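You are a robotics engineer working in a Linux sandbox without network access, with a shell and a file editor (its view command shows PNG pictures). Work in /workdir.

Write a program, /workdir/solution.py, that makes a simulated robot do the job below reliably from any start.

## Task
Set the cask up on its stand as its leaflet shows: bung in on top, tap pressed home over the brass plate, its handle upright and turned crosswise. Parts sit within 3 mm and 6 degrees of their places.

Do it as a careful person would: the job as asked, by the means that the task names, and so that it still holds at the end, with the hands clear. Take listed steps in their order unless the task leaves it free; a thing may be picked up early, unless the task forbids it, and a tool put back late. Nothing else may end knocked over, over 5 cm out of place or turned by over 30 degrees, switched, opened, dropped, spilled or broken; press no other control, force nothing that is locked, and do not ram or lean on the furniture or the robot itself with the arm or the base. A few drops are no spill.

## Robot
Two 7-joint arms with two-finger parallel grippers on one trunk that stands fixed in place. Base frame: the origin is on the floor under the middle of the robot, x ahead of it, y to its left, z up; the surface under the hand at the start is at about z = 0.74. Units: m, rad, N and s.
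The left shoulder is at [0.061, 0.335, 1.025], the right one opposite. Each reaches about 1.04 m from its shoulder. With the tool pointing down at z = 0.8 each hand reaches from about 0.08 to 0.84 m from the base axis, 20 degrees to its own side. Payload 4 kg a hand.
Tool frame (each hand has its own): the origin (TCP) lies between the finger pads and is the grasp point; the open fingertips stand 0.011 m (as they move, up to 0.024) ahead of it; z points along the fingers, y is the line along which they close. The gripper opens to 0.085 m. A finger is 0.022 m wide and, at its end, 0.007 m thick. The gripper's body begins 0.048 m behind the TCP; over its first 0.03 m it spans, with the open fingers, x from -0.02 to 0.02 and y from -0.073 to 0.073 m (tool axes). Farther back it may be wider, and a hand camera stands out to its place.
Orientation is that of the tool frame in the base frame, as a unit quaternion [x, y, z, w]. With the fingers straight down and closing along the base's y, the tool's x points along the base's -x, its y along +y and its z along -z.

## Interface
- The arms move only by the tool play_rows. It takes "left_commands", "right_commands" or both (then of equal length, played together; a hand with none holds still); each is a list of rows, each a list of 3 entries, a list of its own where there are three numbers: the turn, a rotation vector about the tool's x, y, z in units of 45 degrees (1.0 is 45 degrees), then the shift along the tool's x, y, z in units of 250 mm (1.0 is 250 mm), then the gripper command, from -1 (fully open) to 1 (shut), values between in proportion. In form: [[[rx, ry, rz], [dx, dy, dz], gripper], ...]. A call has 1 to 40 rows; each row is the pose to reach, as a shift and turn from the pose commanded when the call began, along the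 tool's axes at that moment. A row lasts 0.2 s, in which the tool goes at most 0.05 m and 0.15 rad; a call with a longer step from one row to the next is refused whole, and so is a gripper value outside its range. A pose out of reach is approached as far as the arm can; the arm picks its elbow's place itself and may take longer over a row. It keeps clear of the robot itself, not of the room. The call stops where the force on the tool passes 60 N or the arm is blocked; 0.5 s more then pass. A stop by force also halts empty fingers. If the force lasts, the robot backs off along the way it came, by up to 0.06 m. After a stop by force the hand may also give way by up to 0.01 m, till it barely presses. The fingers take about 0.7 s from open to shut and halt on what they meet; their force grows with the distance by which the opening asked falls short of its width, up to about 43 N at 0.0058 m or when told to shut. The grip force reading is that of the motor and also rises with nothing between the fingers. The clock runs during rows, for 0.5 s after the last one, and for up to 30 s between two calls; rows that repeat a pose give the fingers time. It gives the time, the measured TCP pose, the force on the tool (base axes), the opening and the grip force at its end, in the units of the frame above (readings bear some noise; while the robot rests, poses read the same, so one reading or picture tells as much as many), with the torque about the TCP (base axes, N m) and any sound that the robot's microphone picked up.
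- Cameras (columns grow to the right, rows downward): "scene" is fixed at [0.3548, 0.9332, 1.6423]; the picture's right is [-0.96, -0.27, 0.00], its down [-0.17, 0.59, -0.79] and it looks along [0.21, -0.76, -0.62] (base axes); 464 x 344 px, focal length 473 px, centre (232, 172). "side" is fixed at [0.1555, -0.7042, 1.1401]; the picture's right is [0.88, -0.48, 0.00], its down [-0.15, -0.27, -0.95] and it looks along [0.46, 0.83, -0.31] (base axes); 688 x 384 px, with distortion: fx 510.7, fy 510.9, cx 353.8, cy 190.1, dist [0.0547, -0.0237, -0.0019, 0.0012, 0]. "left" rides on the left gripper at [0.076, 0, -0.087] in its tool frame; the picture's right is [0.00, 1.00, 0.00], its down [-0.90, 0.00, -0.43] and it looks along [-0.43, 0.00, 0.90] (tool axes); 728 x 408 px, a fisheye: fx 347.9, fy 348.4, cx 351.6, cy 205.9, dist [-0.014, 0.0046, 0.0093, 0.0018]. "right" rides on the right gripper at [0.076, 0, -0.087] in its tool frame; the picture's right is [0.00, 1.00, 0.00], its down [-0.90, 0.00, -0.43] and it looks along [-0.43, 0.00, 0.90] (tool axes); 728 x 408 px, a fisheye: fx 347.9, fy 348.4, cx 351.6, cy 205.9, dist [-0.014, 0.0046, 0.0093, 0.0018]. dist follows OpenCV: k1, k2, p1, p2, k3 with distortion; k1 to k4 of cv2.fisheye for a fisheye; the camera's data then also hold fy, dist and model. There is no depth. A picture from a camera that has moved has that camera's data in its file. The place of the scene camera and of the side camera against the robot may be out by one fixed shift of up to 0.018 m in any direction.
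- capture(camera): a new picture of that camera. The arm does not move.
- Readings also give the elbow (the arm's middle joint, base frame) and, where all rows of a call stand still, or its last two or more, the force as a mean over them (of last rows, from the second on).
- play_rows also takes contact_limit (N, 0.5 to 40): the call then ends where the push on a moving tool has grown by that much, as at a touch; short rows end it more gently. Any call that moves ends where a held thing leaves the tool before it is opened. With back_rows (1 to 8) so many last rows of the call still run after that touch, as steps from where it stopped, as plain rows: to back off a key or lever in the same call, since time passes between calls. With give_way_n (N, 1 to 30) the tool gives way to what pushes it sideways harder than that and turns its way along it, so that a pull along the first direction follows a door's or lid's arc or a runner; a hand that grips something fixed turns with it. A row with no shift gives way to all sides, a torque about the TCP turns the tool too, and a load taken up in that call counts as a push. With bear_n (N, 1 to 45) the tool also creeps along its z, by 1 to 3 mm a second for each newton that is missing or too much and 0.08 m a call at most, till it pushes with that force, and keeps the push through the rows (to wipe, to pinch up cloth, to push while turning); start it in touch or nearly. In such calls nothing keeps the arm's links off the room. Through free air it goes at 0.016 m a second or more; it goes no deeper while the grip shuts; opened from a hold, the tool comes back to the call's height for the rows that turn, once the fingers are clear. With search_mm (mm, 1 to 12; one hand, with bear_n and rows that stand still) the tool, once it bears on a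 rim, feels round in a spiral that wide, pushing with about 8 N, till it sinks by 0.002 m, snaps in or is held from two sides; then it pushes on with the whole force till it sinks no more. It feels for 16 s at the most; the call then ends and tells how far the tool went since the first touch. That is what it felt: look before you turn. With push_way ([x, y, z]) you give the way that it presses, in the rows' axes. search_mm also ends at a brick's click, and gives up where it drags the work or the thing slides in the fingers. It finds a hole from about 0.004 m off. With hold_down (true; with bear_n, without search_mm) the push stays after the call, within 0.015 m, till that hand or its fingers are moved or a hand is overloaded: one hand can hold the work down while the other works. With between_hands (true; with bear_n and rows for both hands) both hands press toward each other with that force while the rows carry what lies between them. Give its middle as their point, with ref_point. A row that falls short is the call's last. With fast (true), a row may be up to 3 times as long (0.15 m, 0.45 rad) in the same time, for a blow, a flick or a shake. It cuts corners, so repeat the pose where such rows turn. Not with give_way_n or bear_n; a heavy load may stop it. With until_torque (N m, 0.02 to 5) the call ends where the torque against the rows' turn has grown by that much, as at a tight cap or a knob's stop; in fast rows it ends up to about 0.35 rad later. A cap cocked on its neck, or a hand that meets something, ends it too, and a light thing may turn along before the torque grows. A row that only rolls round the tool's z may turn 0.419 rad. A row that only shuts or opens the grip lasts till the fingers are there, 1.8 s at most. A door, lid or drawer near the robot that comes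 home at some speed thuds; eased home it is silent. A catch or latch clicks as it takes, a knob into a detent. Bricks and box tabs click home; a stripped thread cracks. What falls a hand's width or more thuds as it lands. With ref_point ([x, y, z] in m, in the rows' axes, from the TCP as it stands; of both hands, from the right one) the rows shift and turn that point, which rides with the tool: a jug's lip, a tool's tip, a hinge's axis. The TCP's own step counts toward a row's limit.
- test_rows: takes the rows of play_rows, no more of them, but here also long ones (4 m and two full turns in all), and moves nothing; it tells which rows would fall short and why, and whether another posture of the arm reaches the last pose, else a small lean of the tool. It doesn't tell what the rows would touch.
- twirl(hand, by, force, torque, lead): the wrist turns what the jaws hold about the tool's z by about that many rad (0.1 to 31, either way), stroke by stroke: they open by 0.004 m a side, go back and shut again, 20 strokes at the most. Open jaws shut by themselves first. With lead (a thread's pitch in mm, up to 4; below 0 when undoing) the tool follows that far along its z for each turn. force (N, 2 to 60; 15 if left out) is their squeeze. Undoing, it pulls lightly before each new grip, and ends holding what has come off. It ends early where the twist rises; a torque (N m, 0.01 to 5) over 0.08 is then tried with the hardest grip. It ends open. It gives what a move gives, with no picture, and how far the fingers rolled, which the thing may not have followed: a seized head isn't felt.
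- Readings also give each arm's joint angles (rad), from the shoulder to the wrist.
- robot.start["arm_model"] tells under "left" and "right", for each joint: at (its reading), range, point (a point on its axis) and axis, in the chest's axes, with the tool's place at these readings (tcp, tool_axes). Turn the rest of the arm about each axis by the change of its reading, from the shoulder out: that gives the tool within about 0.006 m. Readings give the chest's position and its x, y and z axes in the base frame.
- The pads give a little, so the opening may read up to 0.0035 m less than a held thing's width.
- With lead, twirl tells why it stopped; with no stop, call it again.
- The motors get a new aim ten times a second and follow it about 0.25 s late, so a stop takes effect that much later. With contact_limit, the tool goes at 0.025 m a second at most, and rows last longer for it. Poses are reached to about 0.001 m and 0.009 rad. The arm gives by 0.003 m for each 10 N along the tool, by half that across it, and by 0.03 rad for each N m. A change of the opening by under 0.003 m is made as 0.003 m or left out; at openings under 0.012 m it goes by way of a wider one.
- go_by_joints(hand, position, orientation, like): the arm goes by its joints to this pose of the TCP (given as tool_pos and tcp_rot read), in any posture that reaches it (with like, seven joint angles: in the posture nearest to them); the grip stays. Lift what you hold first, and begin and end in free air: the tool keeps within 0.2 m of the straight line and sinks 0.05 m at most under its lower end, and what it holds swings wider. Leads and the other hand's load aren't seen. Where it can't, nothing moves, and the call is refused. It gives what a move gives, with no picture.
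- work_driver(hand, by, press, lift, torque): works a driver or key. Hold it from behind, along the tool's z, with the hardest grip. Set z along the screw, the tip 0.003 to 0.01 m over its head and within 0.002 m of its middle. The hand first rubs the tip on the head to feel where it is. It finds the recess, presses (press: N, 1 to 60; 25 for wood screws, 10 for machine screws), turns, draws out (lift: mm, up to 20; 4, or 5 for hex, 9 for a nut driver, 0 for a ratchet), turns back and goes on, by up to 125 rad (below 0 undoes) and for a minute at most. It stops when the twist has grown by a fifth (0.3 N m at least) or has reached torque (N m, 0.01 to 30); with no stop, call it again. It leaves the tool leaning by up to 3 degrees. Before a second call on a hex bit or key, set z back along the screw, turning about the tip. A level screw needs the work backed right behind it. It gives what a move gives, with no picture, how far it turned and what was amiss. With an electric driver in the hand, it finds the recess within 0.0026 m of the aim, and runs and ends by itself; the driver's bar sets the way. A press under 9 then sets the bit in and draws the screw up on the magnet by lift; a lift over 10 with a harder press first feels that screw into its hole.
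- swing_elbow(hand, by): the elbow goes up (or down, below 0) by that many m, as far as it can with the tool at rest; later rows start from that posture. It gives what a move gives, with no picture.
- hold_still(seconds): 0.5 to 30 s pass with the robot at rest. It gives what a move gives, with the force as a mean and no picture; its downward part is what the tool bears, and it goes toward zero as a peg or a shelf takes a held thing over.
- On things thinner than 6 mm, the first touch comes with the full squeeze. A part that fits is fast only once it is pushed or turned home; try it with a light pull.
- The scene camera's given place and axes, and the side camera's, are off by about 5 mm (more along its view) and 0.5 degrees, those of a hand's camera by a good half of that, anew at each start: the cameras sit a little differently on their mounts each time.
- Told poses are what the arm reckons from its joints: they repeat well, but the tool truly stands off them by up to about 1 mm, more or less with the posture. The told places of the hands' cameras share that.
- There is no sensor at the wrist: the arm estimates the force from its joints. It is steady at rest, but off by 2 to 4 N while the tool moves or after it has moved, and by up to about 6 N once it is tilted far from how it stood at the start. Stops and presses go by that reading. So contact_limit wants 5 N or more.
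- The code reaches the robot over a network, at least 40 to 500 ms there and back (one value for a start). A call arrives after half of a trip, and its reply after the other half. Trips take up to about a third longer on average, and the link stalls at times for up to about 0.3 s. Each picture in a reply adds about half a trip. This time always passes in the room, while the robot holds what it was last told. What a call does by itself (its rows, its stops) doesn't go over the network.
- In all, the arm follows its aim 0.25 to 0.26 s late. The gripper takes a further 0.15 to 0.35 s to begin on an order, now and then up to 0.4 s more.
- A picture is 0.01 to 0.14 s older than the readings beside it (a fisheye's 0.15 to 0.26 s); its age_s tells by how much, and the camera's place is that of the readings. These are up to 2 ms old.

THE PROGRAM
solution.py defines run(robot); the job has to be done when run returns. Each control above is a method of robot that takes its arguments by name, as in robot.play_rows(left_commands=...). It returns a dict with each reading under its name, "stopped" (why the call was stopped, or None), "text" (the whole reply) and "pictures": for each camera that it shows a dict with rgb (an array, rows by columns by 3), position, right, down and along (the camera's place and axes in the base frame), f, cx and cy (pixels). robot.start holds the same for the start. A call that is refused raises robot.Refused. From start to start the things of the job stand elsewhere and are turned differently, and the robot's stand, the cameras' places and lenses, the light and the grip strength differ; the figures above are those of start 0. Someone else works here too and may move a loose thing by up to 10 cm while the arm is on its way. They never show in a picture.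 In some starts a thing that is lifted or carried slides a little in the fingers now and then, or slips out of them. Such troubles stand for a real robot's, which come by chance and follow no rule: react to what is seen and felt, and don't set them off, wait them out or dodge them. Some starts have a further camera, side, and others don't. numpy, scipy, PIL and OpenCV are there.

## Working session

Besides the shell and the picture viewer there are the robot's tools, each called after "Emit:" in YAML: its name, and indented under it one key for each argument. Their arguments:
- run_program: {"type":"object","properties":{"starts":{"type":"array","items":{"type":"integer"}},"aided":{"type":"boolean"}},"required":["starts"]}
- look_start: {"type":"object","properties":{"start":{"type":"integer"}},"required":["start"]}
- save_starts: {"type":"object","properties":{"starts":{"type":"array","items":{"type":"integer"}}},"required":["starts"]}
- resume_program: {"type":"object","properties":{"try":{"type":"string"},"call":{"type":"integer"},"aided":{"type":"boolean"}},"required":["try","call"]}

Start 0 reads:
clock: 0.0
left_tool_pos: [0.4439, 0.1201, 1.0362]
left_tcp_rot: [0.0, 1.0, 0.0, 0.0]
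left_wrist_force: [0.0, 0.0, 0.0]
left_ft_torque: [0.0, 0.0, 0.0]
left_width: 0.0852
left_gripper_force: 0.0
left_joint angles: [0.112, 0.377, -0.562, 1.485, 0.204, 1.339, 2.452]
left_elbow: [0.2121, 0.3199, 1.4169]
right_tool_pos: [0.4141, -0.1986, 1.0768]
right_tcp_rot: [0.0, 1.0, 0.0, 0.001]
right_wrist_force: [0.0, 0.0, 0.0]
right_ft_torque: [0.0, 0.0, 0.0]
right_width: 0.0852
right_gripper_force: 0.1
right_joint angles: [-0.524, 0.386, -1.248, 1.555, 0.367, 1.464, 2.4]
right_elbow: [0.187, -0.4151, 1.4169]
chest position: [0.0001, 0.0, 1.0247]
chest axes: [[1.0, 0.0004, 0.0], [-0.0004, 1.0, 0.0], [0.0, 0.0, 1.0]]
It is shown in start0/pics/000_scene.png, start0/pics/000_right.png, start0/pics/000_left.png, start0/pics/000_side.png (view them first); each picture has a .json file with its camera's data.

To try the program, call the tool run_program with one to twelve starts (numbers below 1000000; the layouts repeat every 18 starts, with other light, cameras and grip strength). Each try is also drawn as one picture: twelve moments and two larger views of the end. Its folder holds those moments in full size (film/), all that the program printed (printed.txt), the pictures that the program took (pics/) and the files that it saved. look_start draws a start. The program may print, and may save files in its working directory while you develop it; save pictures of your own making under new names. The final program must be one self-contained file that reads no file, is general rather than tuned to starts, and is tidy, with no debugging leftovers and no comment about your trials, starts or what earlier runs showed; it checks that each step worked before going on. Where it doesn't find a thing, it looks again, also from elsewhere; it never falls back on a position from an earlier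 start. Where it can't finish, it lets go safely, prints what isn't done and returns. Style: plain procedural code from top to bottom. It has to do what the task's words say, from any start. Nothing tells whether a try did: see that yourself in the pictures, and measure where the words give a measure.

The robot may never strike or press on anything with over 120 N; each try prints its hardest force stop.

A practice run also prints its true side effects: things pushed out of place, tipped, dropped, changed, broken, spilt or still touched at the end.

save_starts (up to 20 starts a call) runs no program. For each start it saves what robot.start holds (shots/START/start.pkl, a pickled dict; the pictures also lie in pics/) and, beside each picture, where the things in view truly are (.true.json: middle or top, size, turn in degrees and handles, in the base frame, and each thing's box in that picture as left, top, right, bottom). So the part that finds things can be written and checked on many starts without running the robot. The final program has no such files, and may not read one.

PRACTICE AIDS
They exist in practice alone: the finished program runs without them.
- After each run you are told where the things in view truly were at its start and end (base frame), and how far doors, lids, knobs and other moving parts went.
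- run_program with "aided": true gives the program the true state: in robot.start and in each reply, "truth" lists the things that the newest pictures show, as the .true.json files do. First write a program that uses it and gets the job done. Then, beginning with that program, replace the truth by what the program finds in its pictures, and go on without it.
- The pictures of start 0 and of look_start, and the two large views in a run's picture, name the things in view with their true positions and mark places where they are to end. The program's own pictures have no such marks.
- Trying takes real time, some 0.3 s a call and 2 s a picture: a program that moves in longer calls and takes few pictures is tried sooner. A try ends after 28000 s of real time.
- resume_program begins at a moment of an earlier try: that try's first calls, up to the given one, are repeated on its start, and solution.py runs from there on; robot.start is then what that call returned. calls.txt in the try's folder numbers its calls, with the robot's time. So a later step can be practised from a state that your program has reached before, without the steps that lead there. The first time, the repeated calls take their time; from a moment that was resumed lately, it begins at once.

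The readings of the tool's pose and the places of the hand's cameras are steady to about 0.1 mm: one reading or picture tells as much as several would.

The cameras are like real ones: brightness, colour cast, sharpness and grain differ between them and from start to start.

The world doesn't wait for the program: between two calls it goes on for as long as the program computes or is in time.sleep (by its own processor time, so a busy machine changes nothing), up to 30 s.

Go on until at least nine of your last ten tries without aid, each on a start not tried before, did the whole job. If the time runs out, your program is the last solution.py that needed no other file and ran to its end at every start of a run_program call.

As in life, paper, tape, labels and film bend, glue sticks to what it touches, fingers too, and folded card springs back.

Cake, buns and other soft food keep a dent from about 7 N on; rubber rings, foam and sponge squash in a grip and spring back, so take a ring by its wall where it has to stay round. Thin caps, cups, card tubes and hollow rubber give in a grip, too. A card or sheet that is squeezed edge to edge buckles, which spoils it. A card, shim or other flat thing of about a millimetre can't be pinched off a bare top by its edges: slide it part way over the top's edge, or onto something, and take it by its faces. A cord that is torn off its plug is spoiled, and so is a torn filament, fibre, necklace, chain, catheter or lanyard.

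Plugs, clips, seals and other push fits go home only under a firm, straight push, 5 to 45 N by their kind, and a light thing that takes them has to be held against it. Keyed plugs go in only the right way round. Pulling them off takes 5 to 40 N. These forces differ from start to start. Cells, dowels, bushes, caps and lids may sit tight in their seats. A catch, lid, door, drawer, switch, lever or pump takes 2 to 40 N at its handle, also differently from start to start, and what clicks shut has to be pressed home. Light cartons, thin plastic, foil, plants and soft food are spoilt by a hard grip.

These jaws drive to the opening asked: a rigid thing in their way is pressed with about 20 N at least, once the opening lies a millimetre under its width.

```bash
cd /workdir; ls -laR . | head -50; cat start0/pics/*.json; nproc; free -g; python3 -c "import cv2,scipy,numpy,sys;print(cv2.__version__,scipy.__version__,numpy.__version__,sys.version)"
```

```text
.:
total 16
drwxr-xr-x  4 agent agent 4096 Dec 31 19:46 .
drwxr-xr-x 22 root  root  4096 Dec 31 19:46 ..
drwxr-xr-x  2 agent agent 4096 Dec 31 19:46 pics
drwxr-xr-x  3 agent agent 4096 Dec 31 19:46 start0

./pics:
total 8
drwxr-xr-x 2 agent agent 4096 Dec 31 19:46 .
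drwxr-xr-x 4 agent agent 4096 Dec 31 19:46 ..

./start0:
total 12
drwxr-xr-x 3 agent agent 4096 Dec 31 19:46 .
drwxr-xr-x 4 agent agent 4096 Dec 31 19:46 ..
drwxr-xr-x 2 agent agent 4096 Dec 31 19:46 pics

./start0/pics:
total 1376
drwxr-xr-x 2 agent agent   4096 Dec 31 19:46 .
drwxr-xr-x 3 agent agent   4096 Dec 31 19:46 ..
-rw-r--r-- 1 agent agent    268 Jan  1  1970 000_left.json
-rw-r--r-- 1 agent agent 384918 Jan  1  1970 000_left.png
-rw-r--r-- 1 agent agent    271 Jan  1  1970 000_right.json
-rw-r--r-- 1 agent agent 376319 Jan  1  1970 000_right.png
-rw-r--r-- 1 agent agent    199 Jan  1  1970 000_scene.json
-rw-r--r-- 1 agent agent 280956 Jan  1  1970 000_scene.png
-rw-r--r-- 1 agent agent    277 Jan  1  1970 000_side.json
-rw-r--r-- 1 agent agent 339219 Jan  1  1970 000_side.png
{"position": [0.3674, 0.1197, 1.1227], "right": [0.0006, 1.0, 0.0018], "down": [0.9024, -0.0014, 0.431], "along": [0.431, 0.0014, -0.9024], "f": 347.9, "cx": 351.6, "cy": 205.9, "fy": 348.4, "dist": [-0.014, 0.0046, 0.0093, 0.0018], "model": "fisheye", "age_s": 0.237}{"position": [0.3384, -0.1987, 1.1632], "right": [0.0004, 1.0, 0.0009], "down": [0.9018, -0.0007, 0.4322], "along": [0.4322, 0.0007, -0.9018], "f": 347.9, "cx": 351.6, "cy": 205.9, "fy": 348.4, "dist": [-0.014, 0.0046, 0.0093, 0.0018], "model": "fisheye", "age_s": 0.222}{"position": [0.3548, 0.9332, 1.6423], "right": [-0.9633, -0.2685, 0.0], "down": [-0.1652, 0.5927, -0.7883], "along": [0.2116, -0.7593, -0.6153], "f": 472.6, "cx": 232.0, "cy": 172.0, "age_s": 0.079}{"position": [0.1555, -0.7042, 1.1401], "right": [0.8764, -0.4815, 0.0], "down": [-0.1494, -0.272, -0.9506], "along": [0.4577, 0.8332, -0.3103], "f": 510.7, "cx": 353.8, "cy": 190.1, "fy": 510.9, "dist": [0.0547, -0.0237, -0.0019, 0.0012, 0], "model": "radial", "age_s":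 0.063}2
               total        used        free      shared  buff/cache   available
Mem:               3           0           3           0           0           3
Swap:              0           0           0
4.12.0 1.16.1 2.3.5 3.13.15 (main, Aug  5 2026, 12:25:43) [GCC 15.3.0]
```

View /workdir/start0/pics/000_scene.png

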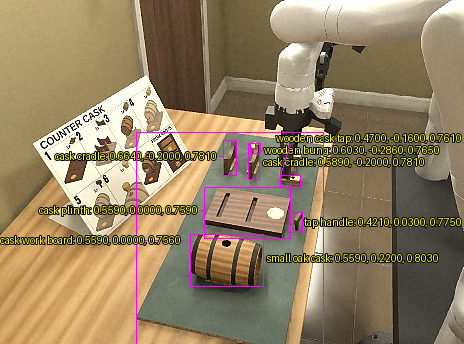

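View /workdir/start0/pics/000_side.png

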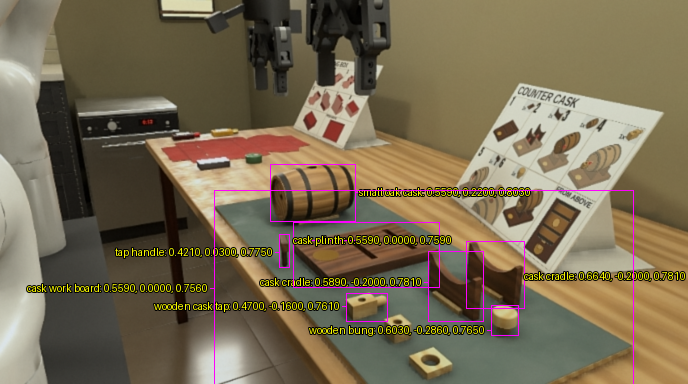

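View /workdir/start0/pics/000_left.png

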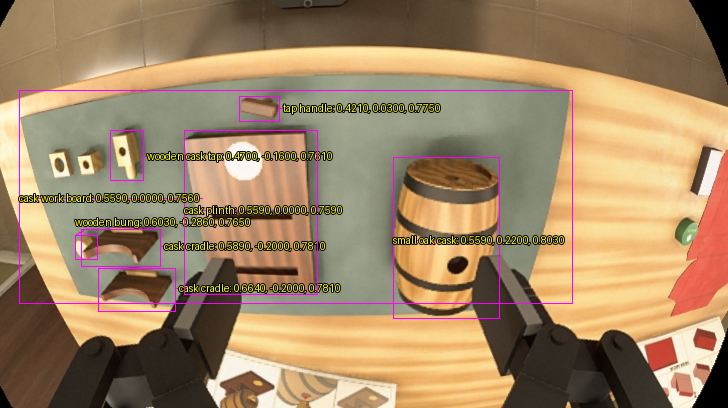

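View /workdir/start0/pics/000_right.png

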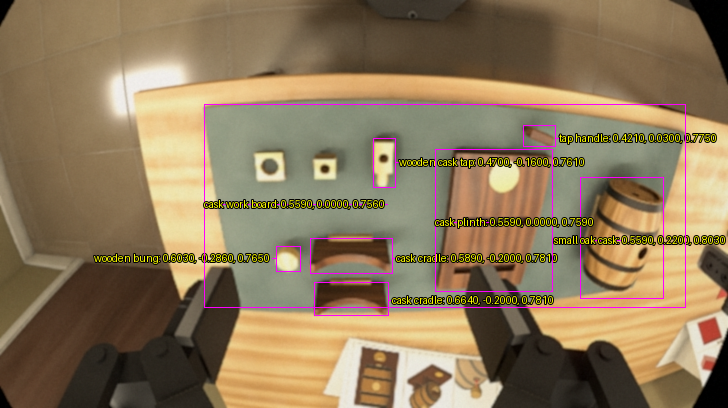

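Emit:
save_starts:
  starts: [0,1,2,3,4,5,6,7,8,9,10,11,12,13,14,15,16,17]

```text
shots/0: start.pkl, pics/000_scene.true.json, pics/000_right.true.json, pics/000_left.true.json, pics/000_side.true.json
shots/1: start.pkl, pics/000_scene.true.json, pics/000_right.true.json, pics/000_left.true.json, pics/000_side.true.json
shots/2: start.pkl, pics/000_scene.true.json, pics/000_right.true.json, pics/000_left.true.json, pics/000_side.true.json
shots/3: start.pkl, pics/000_scene.true.json, pics/000_right.true.json, pics/000_left.true.json, pics/000_side.true.json
shots/4: start.pkl, pics/000_scene.true.json, pics/000_right.true.json, pics/000_left.true.json, pics/000_side.true.json
shots/5: start.pkl, pics/000_scene.true.json, pics/000_right.true.json, pics/000_left.true.json, pics/000_side.true.json
shots/6: start.pkl, pics/000_scene.true.json, pics/000_right.true.json, pics/000_left.true.json, pics/000_side.true.json
shots/7: start.pkl, pics/000_scene.true.json, pics/000_right.true.json, pics/000_left.true.json, pics/000_side.true.json
shots/8: start.pkl, pics/000_scene.true.json, pics/000_right.true.json, pics/000_left.true.json, pics/000_side.true.json
shots/9: start.pkl, pics/000_scene.true.json, pics/000_right.true.json, pics/000_left.true.json, pics/000_side.true.json
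shots/10: start.pkl, pics/000_scene.true.json, pics/000_right.true.json, pics/000_left.true.json, pics/000_side.true.json
shots/11: start.pkl, pics/000_scene.true.json, pics/000_right.true.json, pics/000_left.true.json, pics/000_side.true.json
shots/12: start.pkl, pics/000_scene.true.json, pics/000_right.true.json, pics/000_left.true.json, pics/000_side.true.json
shots/13: start.pkl, pics/000_scene.true.json, pics/000_right.true.json, pics/000_left.true.json, pics/000_side.true.json
shots/14: start.pkl, pics/000_scene.true.json, pics/000_right.true.json, pics/000_left.true.json, pics/000_side.true.json
shots/15: start.pkl, pics/000_scene.true.json, pics/000_right.true.json, pics/000_left.true.json, pics/000_side.true.json
shots/16: start.pkl, pics/000_scene.true.json, pics/000_right.true.json, pics/000_left.true.json, pics/000_side.true.json
shots/17: start.pkl, pics/000_scene.true.json, pics/000_right.true.json, pics/000_left.true.json, pics/000_side.true.json
```

```bash
cd /workdir; ls -R shots/0 shots/1; cat shots/0/pics/000_right.true.json; echo; python3 -c "
import pickle
s=pickle.load(open('shots/0/start.pkl','rb'))
for k,v in s.items():
    if k=='pictures':
        for c,p in v.items(): print(c,{a:(b.shape if a=='rgb' else b) for a,b in p.items()})
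    else: print(k,':',v)
"
```

```text
shots/0:
pics
start.pkl

shots/0/pics:
000_left.json
000_left.png
000_left.true.json
000_right.json
000_right.png
000_right.true.json
000_scene.json
000_scene.png
000_scene.true.json
000_side.json
000_side.png
000_side.true.json

shots/1:
pics
start.pkl

shots/1/pics:
000_left.json
000_left.png
000_left.true.json
000_right.json
000_right.png
000_right.true.json
000_scene.json
000_scene.png
000_scene.true.json
000_side.json
000_side.png
000_side.true.json
{"time_s": 0.0, "things": [{"name": "cask cradle", "centre": [0.589, -0.2, 0.781], "size": [0.1, 0.012, 0.062], "yaw": -90.0, "tilt": 0, "foot_top_z": [0.75, 0.812], "box": [310, 238, 392, 273]}, {"name": "cask cradle", "centre": [0.664, -0.2, 0.781], "size": [0.1, 0.012, 0.062], "yaw": -90.0, "tilt": 0, "foot_top_z": [0.75, 0.812], "box": [314, 282, 388, 315]}, {"name": "small oak cask", "centre": [0.559, 0.22, 0.803], "size": [0.106, 0.106, 0.15], "yaw": -90.0, "tilt": 90, "foot_top_z": [0.75, 0.856], "box": [580, 177, 663, 298]}, {"name": "tap handle", "centre": [0.421, 0.03, 0.775], "size": [0.036, 0.013, 0.05], "yaw": -105.0, "tilt": 0, "foot_top_z": [0.75, 0.8], "box": [523, 125, 555, 146]}, {"name": "wooden bung", "centre": [0.603, -0.286, 0.765], "size": [0.032, 0.032, 0.03], "yaw": 48.0, "tilt": 0, "foot_top_z": [0.75, 0.78], "box": [276, 246, 300, 271]}, {"name": "wooden cask tap", "centre": [0.47, -0.16, 0.761], "size": [0.022, 0.022, 0.058], "yaw": -90.0, "tilt": 90, "foot_top_z": [0.75, 0.772], "box": [373, 138, 395, 187]}, {"name": "cask plinth", "centre": [0.559, 0.0, 0.759], "size": [0.14, 0.21, 0.018], "yaw": -90.0, "tilt": 0, "foot_top_z": [0.75, 0.768], "box": [435, 149, 552, 291]}, {"name": "cask work board", "centre": [0.559, 0.0, 0.756], "size": [0.77, 0.33, 0.032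], "yaw": -90.0, "tilt": 0, "foot_top_z": [0.74, 0.772], "box": [204, 104, 685, 307]}]}
stopped : None
text : clock: 0.0
left_tool_pos: [0.4439, 0.1201, 1.0362]
left_tcp_rot: [0.0, 1.0, 0.0, 0.0]
left_wrist_force: [0.0, 0.0, 0.0]
left_ft_torque: [0.0, 0.0, 0.0]
left_width: 0.0852
left_gripper_force: 0.0
left_joint angles: [0.112, 0.377, -0.562, 1.485, 0.204, 1.339, 2.452]
left_elbow: [0.2121, 0.3199, 1.4169]
right_tool_pos: [0.4141, -0.1986, 1.0768]
right_tcp_rot: [0.0, 1.0, 0.0, 0.001]
right_wrist_force: [0.0, 0.0, 0.0]
right_ft_torque: [0.0, 0.0, 0.0]
right_width: 0.0852
right_gripper_force: 0.1
right_joint angles: [-0.524, 0.386, -1.248, 1.555, 0.367, 1.464, 2.4]
right_elbow: [0.187, -0.4151, 1.4169]
chest position: [0.0001, 0.0, 1.0247]
chest axes: [[1.0, 0.0004, 0.0], [-0.0004, 1.0, 0.0], [0.0, 0.0, 1.0]]
clock : 0.0
left_tool_pos : [0.4439, 0.1201, 1.0362]
left_tcp_rot : [0.0, 1.0, 0.0, 0.0]
left_wrist_force : [0.0, 0.0, 0.0]
left_ft_torque : [0.0, 0.0, 0.0]
left_width : 0.0852
left_gripper_force : 0.0
left_joint angles : [0.112, 0.377, -0.562, 1.485, 0.204, 1.339, 2.452]
left_elbow : [0.2121, 0.3199, 1.4169]
right_tool_pos : [0.4141, -0.1986, 1.0768]
right_tcp_rot : [0.0, 1.0, 0.0, 0.001]
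right_wrist_force : [0.0, 0.0, 0.0]
right_ft_torque : [0.0, 0.0, 0.0]
right_width : 0.0852
right_gripper_force : 0.1
right_joint angles : [-0.524, 0.386, -1.248, 1.555, 0.367, 1.464, 2.4]
right_elbow : [0.187, -0.4151, 1.4169]
chest position : [0.0001, 0.0, 1.0247]
chest axes : [[1.0, 0.0004, 0.0], [-0.0004, 1.0, 0.0], [0.0, 0.0, 1.0]]
scene {'position': array([0.3548, 0.9332, 1.6423]), 'right': array([-0.9633, -0.2685,  0.    ]), 'down': array([-0.1652,  0.5927, -0.7883]), 'along': array([ 0.2116, -0.7593, -0.6153]), 'f': 472.6, 'cx': 232.0, 'cy': 172.0, 'age_s': 0.079, 'rgb': (344, 464, 3)}
right {'position': array([ 0.3384, -0.1987,  1.1632]), 'right': array([4.e-04, 1.e+00, 9.e-04]), 'down': array([ 9.018e-01, -7.000e-04,  4.322e-01]), 'along': array([ 4.322e-01,  7.000e-04, -9.018e-01]), 'f': 347.9, 'cx': 351.6, 'cy': 205.9, 'fy': 348.4, 'dist': array([-0.014 ,  0.0046,  0.0093,  0.0018]), 'model': 'fisheye', 'age_s': 0.222, 'rgb': (408, 728, 3)}
left {'position': array([0.3674, 0.1197, 1.1227]), 'right': array([6.0e-04, 1.0e+00, 1.8e-03]), 'down': array([ 0.9024, -0.0014,  0.431 ]), 'along': array([ 0.431 ,  0.0014, -0.9024]), 'f': 347.9, 'cx': 351.6, 'cy': 205.9, 'fy': 348.4, 'dist': array([-0.014 ,  0.0046,  0.0093,  0.0018]), 'model': 'fisheye', 'age_s': 0.237, 'rgb': (408, 728, 3)}
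side {'position': array([ 0.1555, -0.7042,  1.1401]), 'right': array([ 0.8764, -0.4815,  0.    ]), 'down': array([-0.1494, -0.272 , -0.9506]), 'along': array([ 0.4577,  0.8332, -0.3103]), 'f': 510.7, 'cx': 353.8, 'cy': 190.1, 'fy': 510.9, 'dist': array([ 0.0547, -0.0237, -0.0019,  0.0012,  0.    ]), 'model': 'radial', 'age_s': 0.063, 'rgb': (384, 688, 3)}
arm_model : {'left': {'at': [0.111, 0.37786, -0.56269, 1.48493, 0.20385, 1.33797, 2.45236], 'range': [[-3.05433, 3.05433], [-2.19911, 2.19911], [-3.05433, 3.05433], [0.03491, 2.53073], [-3.05433, 3.05433], [-2.04204, 2.04204], [-3.05433, 3.05433]], 'point': [[0.06, 0.33, -0.1284], [0.0606, 0.3353, 0.0], [0.1384, 0.3331, 0.1955], [0.2118, 0.3195, 0.3923], [0.3646, 0.1855, 0.3454], [0.4441, 0.1199, 0.3209], [0.4439, 0.1198, 0.1535]], 'axis': [[0.0, 0.0, -1.0], [0.1107, 0.9938, 0.0], [0.3667, -0.0409, 0.9295], [0.5865, 0.7857, -0.1968], [0.751, -0.6185, -0.2311], [0.6358, 0.7719, 0.0002], [-0.0002, 0.0004, -1.0]], 'slides': [False, False, False, False, False, False, False], 'tcp': [0.4439, 0.1199, 0.0114], 'tool_axes': [[-1.0, -0.0002, 0.0002], [-0.0002, 1.0, 0.0004], [-0.0002, 0.0004, -1.0]]}, 'right': {'at': [-0.5243, 0.38519, -1.24861, 1.55561, 0.36739, 1.46503, 2.40035], 'range': [[-3.05433, 3.05433], [-2.19911, 2.19911], [-3.05433, 3.05433], [0.03491, 2.53073], [-3.05433, 3.05433], [-2.04204, 2.04204], [-3.05433, 3.05433]], 'point': [[0.06, -0.33, -0.1284], [0.0573, -0.3347, 0.0], [0.1225, -0.3797, 0.195], [0.1871, -0.4148, 0.3922], [0.3362, -0.2703, 0.3726], [0.4138, -0.199, 0.3615], [0.4139, -0.1989, 0.194]], 'axis': [[0.0, 0.0, 1.0], [0.5007, 0.8656, 0.0], [-0.3252, 0.1881, -0.9267], [-0.6025, 0.7142, 0.3564], [-0.7337, -0.6713, 0.1049], [-0.6751, 0.7377, -0.0008], [-0.001, 0.0002, 1.0]], 'slides': [False, False, False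, False, False, False, False], 'tcp': [0.414, -0.199, 0.052], 'tool_axes': [[-1.0, 0.0001, -0.001], [0.0001, 1.0, -0.0002], [0.001, -0.0002, -1.0]]}}
```

```bash
cd /workdir; python3 -c "
import json,glob,pickle
for s in range(18):
    st=pickle.load(open(f'shots/{s}/start.pkl','rb'))
    T={}
    for f in glob.glob(f'shots/{s}/pics/*.true.json'):
        for t in json.load(open(f))['things']:
            T[(t['name'],tuple(t['centre']))]=t
    print('start',s,list(st['pictures']),st['left_tool_pos'],st['right_tool_pos'],st['chest position'],[ (p['rgb'].shape,p['f']) for p in st['pictures'].values()])
    for k in sorted(T):
        t=T[k]; print('   ',t['name'],t['centre'],t['size'],t['yaw'],t['tilt'],t['foot_top_z'],{a:b for a,b in t.items() if a not in('name','centre','size','yaw','tilt','foot_top_z','box')} or '')
"
```

```text
start 0 ['scene', 'right', 'left', 'side'] [0.4439, 0.1201, 1.0362] [0.4141, -0.1986, 1.0768] [0.0001, 0.0, 1.0247] [((344, 464, 3), 472.6), ((408, 728, 3), 347.9), ((408, 728, 3), 347.9), ((384, 688, 3), 510.7)]
    cask cradle [0.589, -0.2, 0.781] [0.1, 0.012, 0.062] -90.0 0 [0.75, 0.812] 
    cask cradle [0.664, -0.2, 0.781] [0.1, 0.012, 0.062] -90.0 0 [0.75, 0.812] 
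    cask plinth [0.559, 0.0, 0.759] [0.14, 0.21, 0.018] -90.0 0 [0.75, 0.768] 
    cask work board [0.559, 0.0, 0.756] [0.77, 0.33, 0.032] -90.0 0 [0.74, 0.772] 
    small oak cask [0.559, 0.22, 0.803] [0.106, 0.106, 0.15] -90.0 90 [0.75, 0.856] 
    tap handle [0.421, 0.03, 0.775] [0.036, 0.013, 0.05] -105.0 0 [0.75, 0.8] 
    wooden bung [0.603, -0.286, 0.765] [0.032, 0.032, 0.03] 48.0 0 [0.75, 0.78] 
    wooden cask tap [0.47, -0.16, 0.761] [0.022, 0.022, 0.058] -90.0 90 [0.75, 0.772] 
start 1 ['scene', 'right', 'left', 'side'] [0.4923, 0.231, 1.0304] [0.486, -0.2435, 1.0491] [-0.0001, -0.0001, 1.0247] [((344, 464, 3), 380.2), ((408, 728, 3), 347.9), ((408, 728, 3), 347.9), ((384, 688, 3), 483.9)]
    cask cradle [0.489, -0.2, 0.781] [0.1, 0.012, 0.062] -90.0 0 [0.75, 0.812] 
    cask cradle [0.564, -0.2, 0.781] [0.1, 0.012, 0.062] -90.0 0 [0.75, 0.812] 
    cask leaflet [0.775, 0.044, 0.873] [0.42, 0.193, 0.265] -82.0 0 [0.74, 1.005] 
    cask plinth [0.459, 0.0, 0.759] [0.14, 0.21, 0.018] -90.0 0 [0.75, 0.768] 
    cask work board [0.459, 0.0, 0.756] [0.77, 0.33, 0.032] -90.0 0 [0.74, 0.772] 
    small oak cask [0.459, 0.22, 0.803] [0.106, 0.106, 0.15] -90.0 90 [0.75, 0.856] 
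    tap handle [0.478, -0.32, 0.775] [0.036, 0.013, 0.05] -168.0 0 [0.75, 0.8] 
    wooden bung [0.472, -0.116, 0.765] [0.032, 0.032, 0.03] -151.0 0 [0.75, 0.78] 
    wooden cask tap [0.37, -0.16, 0.761] [0.022, 0.022, 0.058] -90.0 90 [0.75, 0.772] 
start 2 ['scene', 'right', 'left', 'side'] [0.4948, 0.2245, 1.0599] [0.5079, -0.1943, 1.0084] [-0.0, -0.0, 1.0248] [((344, 464, 3), 446.3), ((408, 728, 3), 347.9), ((408, 728, 3), 347.9), ((384, 688, 3), 510.7)]
    cask cradle [0.489, -0.15, 0.781] [0.1, 0.012, 0.062] -90.0 0 [0.75, 0.812] 
    cask cradle [0.564, -0.15, 0.781] [0.1, 0.012, 0.062] -90.0 0 [0.75, 0.812] 
    cask leaflet [0.748, 0.17, 0.873] [0.42, 0.193, 0.265] -92.0 0 [0.74, 1.005] 
    cask plinth [0.459, 0.05, 0.759] [0.14, 0.21, 0.018] -90.0 0 [0.75, 0.768] 
    cask work board [0.459, 0.05, 0.756] [0.77, 0.33, 0.032] -90.0 0 [0.74, 0.772] 
    small oak cask [0.459, 0.27, 0.803] [0.106, 0.106, 0.15] -90.0 90 [0.75, 0.856] 
    tap handle [0.397, -0.345, 0.765] [0.036, 0.013, 0.05] 135.0 0 [0.74, 0.79] 
    wooden bung [0.446, -0.26, 0.765] [0.032, 0.032, 0.03] 144.0 0 [0.75, 0.78] 
    wooden cask tap [0.37, -0.11, 0.761] [0.022, 0.022, 0.058] -90.0 90 [0.75, 0.772] 
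start 3 ['scene', 'right', 'left', 'side'] [0.4933, 0.2281, 1.0224] [0.4169, -0.1948, 1.0723] [-0.0, 0.0002, 1.0246] [((344, 464, 3), 466.0), ((408, 728, 3), 347.9), ((408, 728, 3), 347.9), ((384, 688, 3), 510.7)]
    cask cradle [0.539, -0.15, 0.781] [0.1, 0.012, 0.062] -90.0 0 [0.75, 0.812] 
    cask cradle [0.614, -0.15, 0.781] [0.1, 0.012, 0.062] -90.0 0 [0.75, 0.812] 
    cask plinth [0.509, 0.05, 0.759] [0.14, 0.21, 0.018] -90.0 0 [0.75, 0.768] 
    cask work board [0.509, 0.05, 0.756] [0.77, 0.33, 0.032] -90.0 0 [0.74, 0.772] 
    small oak cask [0.509, 0.27, 0.803] [0.106, 0.106, 0.15] -90.0 90 [0.75, 0.856] 
    tap handle [0.543, -0.302, 0.775] [0.036, 0.013, 0.05] -5.0 0 [0.75, 0.8] 
    wooden bung [0.596, -0.27, 0.765] [0.032, 0.032, 0.03] 85.0 0 [0.75, 0.78] 
    wooden cask tap [0.42, -0.11, 0.761] [0.022, 0.022, 0.058] -90.0 90 [0.75, 0.772] 
start 4 ['scene', 'right', 'left', 'side'] [0.451, 0.0882, 1.0281] [0.4867, -0.2416, 0.9992] [0.0, 0.0001, 1.0249] [((344, 464, 3), 440.4), ((408, 728, 3), 347.9), ((408, 728, 3), 347.9), ((384, 688, 3), 510.7)]
    cask cradle [0.589, -0.2, 0.781] [0.1, 0.012, 0.062] -90.0 0 [0.75, 0.812] 
    cask cradle [0.664, -0.2, 0.781] [0.1, 0.012, 0.062] -90.0 0 [0.75, 0.812] 
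    cask plinth [0.559, 0.0, 0.759] [0.14, 0.21, 0.018] -90.0 0 [0.75, 0.768] 
    cask work board [0.559, 0.0, 0.756] [0.77, 0.33, 0.032] -90.0 0 [0.74, 0.772] 
    small oak cask [0.559, 0.22, 0.803] [0.106, 0.106, 0.15] -90.0 90 [0.75, 0.856] 
    tap handle [0.732, -0.173, 0.765] [0.036, 0.013, 0.05] -171.0 0 [0.74, 0.79] 
    wooden bung [0.519, -0.279, 0.765] [0.032, 0.032, 0.03] -152.0 0 [0.75, 0.78] 
    wooden cask tap [0.47, -0.16, 0.761] [0.022, 0.022, 0.058] -90.0 90 [0.75, 0.772] 
start 5 ['scene', 'right', 'left', 'side'] [0.5091, 0.1918, 0.9916] [0.4242, -0.1777, 1.0746] [-0.0001, 0.0001, 1.0247] [((344, 464, 3), 466.2), ((408, 728, 3), 347.9), ((408, 728, 3), 347.9), ((384, 688, 3), 510.7)]
    cask cradle [0.489, -0.15, 0.781] [0.1, 0.012, 0.062] -90.0 0 [0.75, 0.812] 
    cask cradle [0.564, -0.15, 0.781] [0.1, 0.012, 0.062] -90.0 0 [0.75, 0.812] 
    cask leaflet [0.828, 0.113, 0.873] [0.42, 0.193, 0.265] -85.0 0 [0.74, 1.005] 
    cask plinth [0.459, 0.05, 0.759] [0.14, 0.21, 0.018] -90.0 0 [0.75, 0.768] 
    cask work board [0.459, 0.05, 0.756] [0.77, 0.33, 0.032] -90.0 0 [0.74, 0.772] 
    small oak cask [0.459, 0.27, 0.803] [0.106, 0.106, 0.15] -90.0 90 [0.75, 0.856] 
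    tap handle [0.607, -0.23, 0.756] [0.036, 0.013, 0.05] -87.0 90 [0.75, 0.763] 
    wooden bung [0.341, -0.278, 0.765] [0.032, 0.032, 0.03] -14.0 0 [0.75, 0.78] 
    wooden cask tap [0.37, -0.11, 0.761] [0.022, 0.022, 0.058] -90.0 90 [0.75, 0.772] 
start 6 ['scene', 'right', 'left', 'side'] [0.4375, 0.1419, 1.0593] [0.4601, -0.2907, 1.0343] [-0.0001, -0.0001, 1.0248] [((344, 464, 3), 452.2), ((408, 728, 3), 347.9), ((408, 728, 3), 347.9), ((384, 688, 3), 510.7)]
    cask cradle [0.589, -0.2, 0.781] [0.1, 0.012, 0.062] -90.0 0 [0.75, 0.812] 
    cask cradle [0.664, -0.2, 0.781] [0.1, 0.012, 0.062] -90.0 0 [0.75, 0.812] 
    cask plinth [0.559, 0.0, 0.759] [0.14, 0.21, 0.018] -90.0 0 [0.75, 0.768] 
    cask work board [0.559, 0.0, 0.756] [0.77, 0.33, 0.032] -90.0 0 [0.74, 0.772] 
    small oak cask [0.559, 0.22, 0.803] [0.106, 0.106, 0.15] -90.0 90 [0.75, 0.856] 
    tap handle [0.453, -0.258, 0.775] [0.036, 0.013, 0.05] -153.0 0 [0.75, 0.8] 
    wooden bung [0.417, -0.205, 0.765] [0.032, 0.032, 0.03] -74.0 0 [0.75, 0.78] 
    wooden cask tap [0.47, -0.16, 0.761] [0.022, 0.022, 0.058] -90.0 90 [0.75, 0.772] 
start 7 ['scene', 'right', 'left', 'side'] [0.5031, 0.2051, 1.0095] [0.5057, -0.1979, 0.9988] [0.0001, -0.0001, 1.0249] [((344, 464, 3), 472.6), ((408, 728, 3), 347.9), ((408, 728, 3), 347.9), ((384, 688, 3), 510.7)]
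    cask cradle [0.539, -0.15, 0.781] [0.1, 0.012, 0.062] -90.0 0 [0.75, 0.812] 
    cask cradle [0.614, -0.15, 0.781] [0.1, 0.012, 0.062] -90.0 0 [0.75, 0.812] 
    cask leaflet [0.842, -0.033, 0.873] [0.42, 0.193, 0.265] -81.0 0 [0.74, 1.005] 
    cask plinth [0.509, 0.05, 0.759] [0.14, 0.21, 0.018] -90.0 0 [0.75, 0.768] 
    cask work board [0.509, 0.05, 0.756] [0.77, 0.33, 0.032] -90.0 0 [0.74, 0.772] 
    small oak cask [0.509, 0.27, 0.803] [0.106, 0.106, 0.15] -90.0 90 [0.75, 0.856] 
    tap handle [0.554, -0.23, 0.775] [0.036, 0.013, 0.05] 157.0 0 [0.75, 0.8] 
    wooden bung [0.345, -0.153, 0.765] [0.032, 0.032, 0.03] 37.0 0 [0.75, 0.78] 
    wooden cask tap [0.42, -0.11, 0.761] [0.022, 0.022, 0.058] -90.0 90 [0.75, 0.772] 
start 8 ['scene', 'right', 'left', 'side'] [0.496, 0.2224, 1.0552] [0.5235, -0.1438, 0.9929] [0.0001, -0.0001, 1.0246] [((344, 464, 3), 472.6), ((408, 728, 3), 347.9), ((408, 728, 3), 347.9), ((384, 688, 3), 510.7)]
    cask cradle [0.489, -0.1, 0.781] [0.1, 0.012, 0.062] -90.0 0 [0.75, 0.812] 
    cask cradle [0.564, -0.1, 0.781] [0.1, 0.012, 0.062] -90.0 0 [0.75, 0.812] 
    cask leaflet [0.831, 0.17, 0.873] [0.42, 0.193, 0.265] -104.0 0 [0.74, 1.005] 
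    cask plinth [0.459, 0.1, 0.759] [0.14, 0.21, 0.018] -90.0 0 [0.75, 0.768] 
    cask work board [0.459, 0.1, 0.756] [0.77, 0.33, 0.032] -90.0 0 [0.74, 0.772] 
    small oak cask [0.459, 0.32, 0.803] [0.106, 0.106, 0.15] -90.0 90 [0.75, 0.856] 
    tap handle [0.594, 0.061, 0.775] [0.036, 0.013, 0.05] 59.0 0 [0.75, 0.8] 
    wooden bung [0.558, -0.203, 0.765] [0.032, 0.032, 0.03] 123.0 0 [0.75, 0.78] 
    wooden cask tap [0.37, -0.06, 0.761] [0.022, 0.022, 0.058] -90.0 90 [0.75, 0.772] 
start 9 ['scene', 'right', 'left', 'side'] [0.5301, 0.1195, 1.0026] [0.5186, -0.2981, 1.0025] [-0.0001, -0.0001, 1.0249] [((344, 464, 3), 442.5), ((408, 728, 3), 347.9), ((408, 728, 3), 347.9), ((384, 688, 3), 510.7)]
    cask cradle [0.489, -0.25, 0.781] [0.1, 0.012, 0.062] -90.0 0 [0.75, 0.812] 
    cask cradle [0.564, -0.25, 0.781] [0.1, 0.012, 0.062] -90.0 0 [0.75, 0.812] 
    cask leaflet [0.827, 0.062, 0.873] [0.42, 0.193, 0.265] -94.0 0 [0.74, 1.005] 
    cask plinth [0.459, -0.05, 0.759] [0.14, 0.21, 0.018] -90.0 0 [0.75, 0.768] 
    cask work board [0.459, -0.05, 0.756] [0.77, 0.33, 0.032] -90.0 0 [0.74, 0.772] 
    small oak cask [0.459, 0.17, 0.803] [0.106, 0.106, 0.15] -90.0 90 [0.75, 0.856] 
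    tap handle [0.314, -0.067, 0.775] [0.036, 0.013, 0.05] -109.0 0 [0.75, 0.8] 
    wooden bung [0.605, -0.224, 0.765] [0.032, 0.032, 0.03] -53.0 0 [0.75, 0.78] 
    wooden cask tap [0.37, -0.21, 0.761] [0.022, 0.022, 0.058] -90.0 90 [0.75, 0.772] 
start 10 ['scene', 'right', 'left', 'side'] [0.4658, 0.2792, 1.0605] [0.4461, -0.1106, 1.0558] [-0.0, 0.0001, 1.0249] [((344, 464, 3), 421.3), ((408, 728, 3), 347.9), ((408, 728, 3), 347.9), ((384, 688, 3), 510.7)]
    cask cradle [0.589, -0.05, 0.781] [0.1, 0.012, 0.062] -90.0 0 [0.75, 0.812] 
    cask cradle [0.664, -0.05, 0.781] [0.1, 0.012, 0.062] -90.0 0 [0.75, 0.812] 
    cask plinth [0.559, 0.15, 0.759] [0.14, 0.21, 0.018] -90.0 0 [0.75, 0.768] 
    cask work board [0.559, 0.15, 0.756] [0.77, 0.33, 0.032] -90.0 0 [0.74, 0.772] 
    small oak cask [0.559, 0.37, 0.803] [0.106, 0.106, 0.15] -90.0 90 [0.75, 0.856] 
    tap handle [0.572, -0.169, 0.775] [0.036, 0.013, 0.05] 127.0 0 [0.75, 0.8] 
    wooden bung [0.436, -0.174, 0.765] [0.032, 0.032, 0.03] 91.0 0 [0.75, 0.78] 
    wooden cask tap [0.47, -0.01, 0.761] [0.022, 0.022, 0.058] -90.0 90 [0.75, 0.772] 
start 11 ['scene', 'right', 'left', 'side'] [0.5244, 0.1418, 1.0038] [0.5475, -0.3059, 0.9966] [0.0, 0.0002, 1.0248] [((344, 464, 3), 415.4), ((408, 728, 3), 347.9), ((408, 728, 3), 347.9), ((384, 688, 3), 510.7)]
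    cask cradle [0.439, -0.2, 0.781] [0.1, 0.012, 0.062] -90.0 0 [0.75, 0.812] 
    cask cradle [0.514, -0.2, 0.781] [0.1, 0.012, 0.062] -90.0 0 [0.75, 0.812] 
    cask leaflet [0.718, -0.095, 0.873] [0.42, 0.193, 0.265] -84.0 0 [0.74, 1.005] 
    cask plinth [0.409, 0.0, 0.759] [0.14, 0.21, 0.018] -90.0 0 [0.75, 0.768] 
    cask work board [0.409, 0.0, 0.756] [0.77, 0.33, 0.032] -90.0 0 [0.74, 0.772] 
    small oak cask [0.409, 0.22, 0.803] [0.106, 0.106, 0.15] -90.0 90 [0.75, 0.856] 
    tap handle [0.456, -0.345, 0.775] [0.036, 0.013, 0.05] 94.0 0 [0.75, 0.8] 
    wooden bung [0.553, -0.231, 0.765] [0.032, 0.032, 0.03] 73.0 0 [0.75, 0.78] 
    wooden cask tap [0.32, -0.16, 0.761] [0.022, 0.022, 0.058] -90.0 90 [0.75, 0.772] 
start 12 ['scene', 'right', 'left', 'side'] [0.4715, 0.2705, 1.0478] [0.5153, -0.1729, 1.0296] [0.0, -0.0001, 1.0249] [((344, 464, 3), 459.8), ((408, 728, 3), 347.9), ((408, 728, 3), 347.9), ((384, 688, 3), 472.2)]
    cask cradle [0.489, -0.1, 0.781] [0.1, 0.012, 0.062] -90.0 0 [0.75, 0.812] 
    cask cradle [0.564, -0.1, 0.781] [0.1, 0.012, 0.062] -90.0 0 [0.75, 0.812] 
    cask leaflet [0.81, 0.075, 0.873] [0.42, 0.193, 0.265] -86.0 0 [0.74, 1.005] 
    cask plinth [0.459, 0.1, 0.759] [0.14, 0.21, 0.018] -90.0 0 [0.75, 0.768] 
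    cask work board [0.459, 0.1, 0.756] [0.77, 0.33, 0.032] -90.0 0 [0.74, 0.772] 
    small oak cask [0.459, 0.32, 0.803] [0.106, 0.106, 0.15] -90.0 90 [0.75, 0.856] 
    tap handle [0.329, -0.17, 0.775] [0.036, 0.013, 0.05] 121.0 0 [0.75, 0.8] 
    wooden bung [0.381, -0.01, 0.765] [0.032, 0.032, 0.03] -136.0 0 [0.75, 0.78] 
    wooden cask tap [0.37, -0.06, 0.761] [0.022, 0.022, 0.058] -90.0 90 [0.75, 0.772] 
start 13 ['scene', 'right', 'left', 'side'] [0.4235, 0.1801, 1.0842] [0.4407, -0.1315, 1.0551] [0.0001, -0.0001, 1.0247] [((344, 464, 3), 385.6), ((408, 728, 3), 347.9), ((408, 728, 3), 347.9), ((384, 688, 3), 510.7)]
    cask cradle [0.589, -0.15, 0.781] [0.1, 0.012, 0.062] -90.0 0 [0.75, 0.812] 
    cask cradle [0.664, -0.15, 0.781] [0.1, 0.012, 0.062] -90.0 0 [0.75, 0.812] 
    cask plinth [0.559, 0.05, 0.759] [0.14, 0.21, 0.018] -90.0 0 [0.75, 0.768] 
    cask work board [0.559, 0.05, 0.756] [0.77, 0.33, 0.032] -90.0 0 [0.74, 0.772] 
    small oak cask [0.559, 0.27, 0.803] [0.106, 0.106, 0.15] -90.0 90 [0.75, 0.856] 
    tap handle [0.629, -0.234, 0.775] [0.036, 0.013, 0.05] -56.0 0 [0.75, 0.8] 
    wooden bung [0.664, -0.056, 0.765] [0.032, 0.032, 0.03] 64.0 0 [0.75, 0.78] 
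    wooden cask tap [0.47, -0.11, 0.761] [0.022, 0.022, 0.058] -90.0 90 [0.75, 0.772] 
start 14 ['scene', 'right', 'left', 'side'] [0.5397, 0.3194, 0.9929] [0.5287, -0.1282, 0.9945] [0.0, 0.0, 1.0248] [((344, 464, 3), 328.9), ((408, 728, 3), 347.9), ((408, 728, 3), 347.9), ((384, 688, 3), 510.7)]
    cask cradle [0.589, -0.05, 0.781] [0.1, 0.012, 0.062] -90.0 0 [0.75, 0.812] 
    cask cradle [0.664, -0.05, 0.781] [0.1, 0.012, 0.062] -90.0 0 [0.75, 0.812] 
    cask leaflet [0.892, 0.224, 0.873] [0.42, 0.193, 0.265] -87.0 0 [0.74, 1.005] 
    cask plinth [0.559, 0.15, 0.759] [0.14, 0.21, 0.018] -90.0 0 [0.75, 0.768] 
    cask work board [0.559, 0.15, 0.756] [0.77, 0.33, 0.032] -90.0 0 [0.74, 0.772] 
    small oak cask [0.559, 0.37, 0.803] [0.106, 0.106, 0.15] -90.0 90 [0.75, 0.856] 
    tap handle [0.415, 0.026, 0.775] [0.036, 0.013, 0.05] 164.0 0 [0.75, 0.8] 
    wooden bung [0.444, -0.203, 0.765] [0.032, 0.032, 0.03] 86.0 0 [0.75, 0.78] 
    wooden cask tap [0.47, -0.01, 0.761] [0.022, 0.022, 0.058] -90.0 90 [0.75, 0.772] 
start 15 ['scene', 'right', 'left', 'side'] [0.5227, 0.1508, 1.0117] [0.4628, -0.2861, 1.0541] [-0.0, -0.0001, 1.0246] [((344, 464, 3), 350.0), ((408, 728, 3), 347.9), ((408, 728, 3), 347.9), ((384, 688, 3), 510.7)]
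    cask cradle [0.539, -0.15, 0.781] [0.1, 0.012, 0.062] -90.0 0 [0.75, 0.812] 
    cask cradle [0.614, -0.15, 0.781] [0.1, 0.012, 0.062] -90.0 0 [0.75, 0.812] 
    cask leaflet [0.856, -0.012, 0.873] [0.42, 0.193, 0.265] -88.0 0 [0.74, 1.005] 
    cask plinth [0.509, 0.05, 0.759] [0.14, 0.21, 0.018] -90.0 0 [0.75, 0.768] 
    cask work board [0.509, 0.05, 0.756] [0.77, 0.33, 0.032] -90.0 0 [0.74, 0.772] 
    small oak cask [0.509, 0.27, 0.803] [0.106, 0.106, 0.15] -90.0 90 [0.75, 0.856] 
    tap handle [0.431, 0.149, 0.775] [0.036, 0.013, 0.05] 13.0 0 [0.75, 0.8] 
    wooden bung [0.364, -0.293, 0.765] [0.032, 0.032, 0.03] 118.0 0 [0.75, 0.78] 
    wooden cask tap [0.42, -0.11, 0.761] [0.022, 0.022, 0.058] -90.0 90 [0.75, 0.772] 
start 16 ['scene', 'right', 'left', 'side'] [0.4831, 0.2486, 1.038] [0.4373, -0.141, 1.0932] [0.0, -0.0001, 1.0248] [((344, 464, 3), 472.6), ((408, 728, 3), 347.9), ((408, 728, 3), 347.9), ((384, 688, 3), 510.7)]
    cask cradle [0.539, -0.2, 0.781] [0.1, 0.012, 0.062] -90.0 0 [0.75, 0.812] 
    cask cradle [0.614, -0.2, 0.781] [0.1, 0.012, 0.062] -90.0 0 [0.75, 0.812] 
    cask plinth [0.509, 0.0, 0.759] [0.14, 0.21, 0.018] -90.0 0 [0.75, 0.768] 
    cask work board [0.509, 0.0, 0.756] [0.77, 0.33, 0.032] -90.0 0 [0.74, 0.772] 
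    small oak cask [0.509, 0.22, 0.803] [0.106, 0.106, 0.15] -90.0 90 [0.75, 0.856] 
    tap handle [0.401, -0.093, 0.775] [0.036, 0.013, 0.05] -176.0 0 [0.75, 0.8] 
    wooden bung [0.36, 0.019, 0.765] [0.032, 0.032, 0.03] -85.0 0 [0.75, 0.78] 
    wooden cask tap [0.42, -0.16, 0.761] [0.022, 0.022, 0.058] -90.0 90 [0.75, 0.772] 
start 17 ['scene', 'right', 'left', 'side'] [0.5214, 0.3485, 1.0131] [0.4519, -0.0853, 1.0663] [0.0, -0.0001, 1.0247] [((344, 464, 3), 364.6), ((408, 728, 3), 347.9), ((408, 728, 3), 347.9), ((384, 688, 3), 510.7)]
    cask cradle [0.589, -0.05, 0.781] [0.1, 0.012, 0.062] -90.0 0 [0.75, 0.812] 
    cask cradle [0.664, -0.05, 0.781] [0.1, 0.012, 0.062] -90.0 0 [0.75, 0.812] 
    cask plinth [0.559, 0.15, 0.759] [0.14, 0.21, 0.018] -90.0 0 [0.75, 0.768] 
    cask work board [0.559, 0.15, 0.756] [0.77, 0.33, 0.032] -90.0 0 [0.74, 0.772] 
    small oak cask [0.559, 0.37, 0.803] [0.106, 0.106, 0.15] -90.0 90 [0.75, 0.856] 
    tap handle [0.494, -0.227, 0.775] [0.036, 0.013, 0.05] 125.0 0 [0.75, 0.8] 
    wooden bung [0.545, -0.129, 0.765] [0.032, 0.032, 0.03] 125.0 0 [0.75, 0.78] 
    wooden cask tap [0.47, -0.01, 0.761] [0.022, 0.022, 0.058] -90.0 90 [0.75, 0.772] 
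```

```bash
cd /workdir; mkdir -p w; cat > w/mont.py <<'E'
import cv2,sys,numpy as np
def mont(files,cols,out,scale=1.0,labels=None):
    ims=[cv2.imread(f) if isinstance(f,str) else f for f in files]
    h=max(i.shape[0] for i in ims); w=max(i.shape[1] for i in ims)
    rows=(len(ims)+cols-1)//cols
    M=np.zeros((rows*h,cols*w,3),np.uint8)
    for k,i in enumerate(ims):
        i=i.copy()
        if labels: cv2.putText(i,str(labels[k]),(5,20),0,0.7,(0,255,255),2)
        M[k//cols*h:k//cols*h+i.shape[0],k%cols*w:k%cols*w+i.shape[1]]=i
    if scale!=1: M=cv2.resize(M,None,fx=scale,fy=scale,interpolation=cv2.INTER_CUBIC if scale>1 else cv2.INTER_AREA)
    cv2.imwrite(out,M)
E
python3 -c "
import sys; sys.path.insert(0,'w')
from mont import *
mont([f'shots/{s}/pics/000_scene.png' for s in range(12)],4,'w/m1.png',labels=list(range(12)))
mont([f'shots/{s}/pics/000_side.png' for s in range(9)],3,'w/m2.png',labels=list(range(12)))
"
```

```text
(no output)
```

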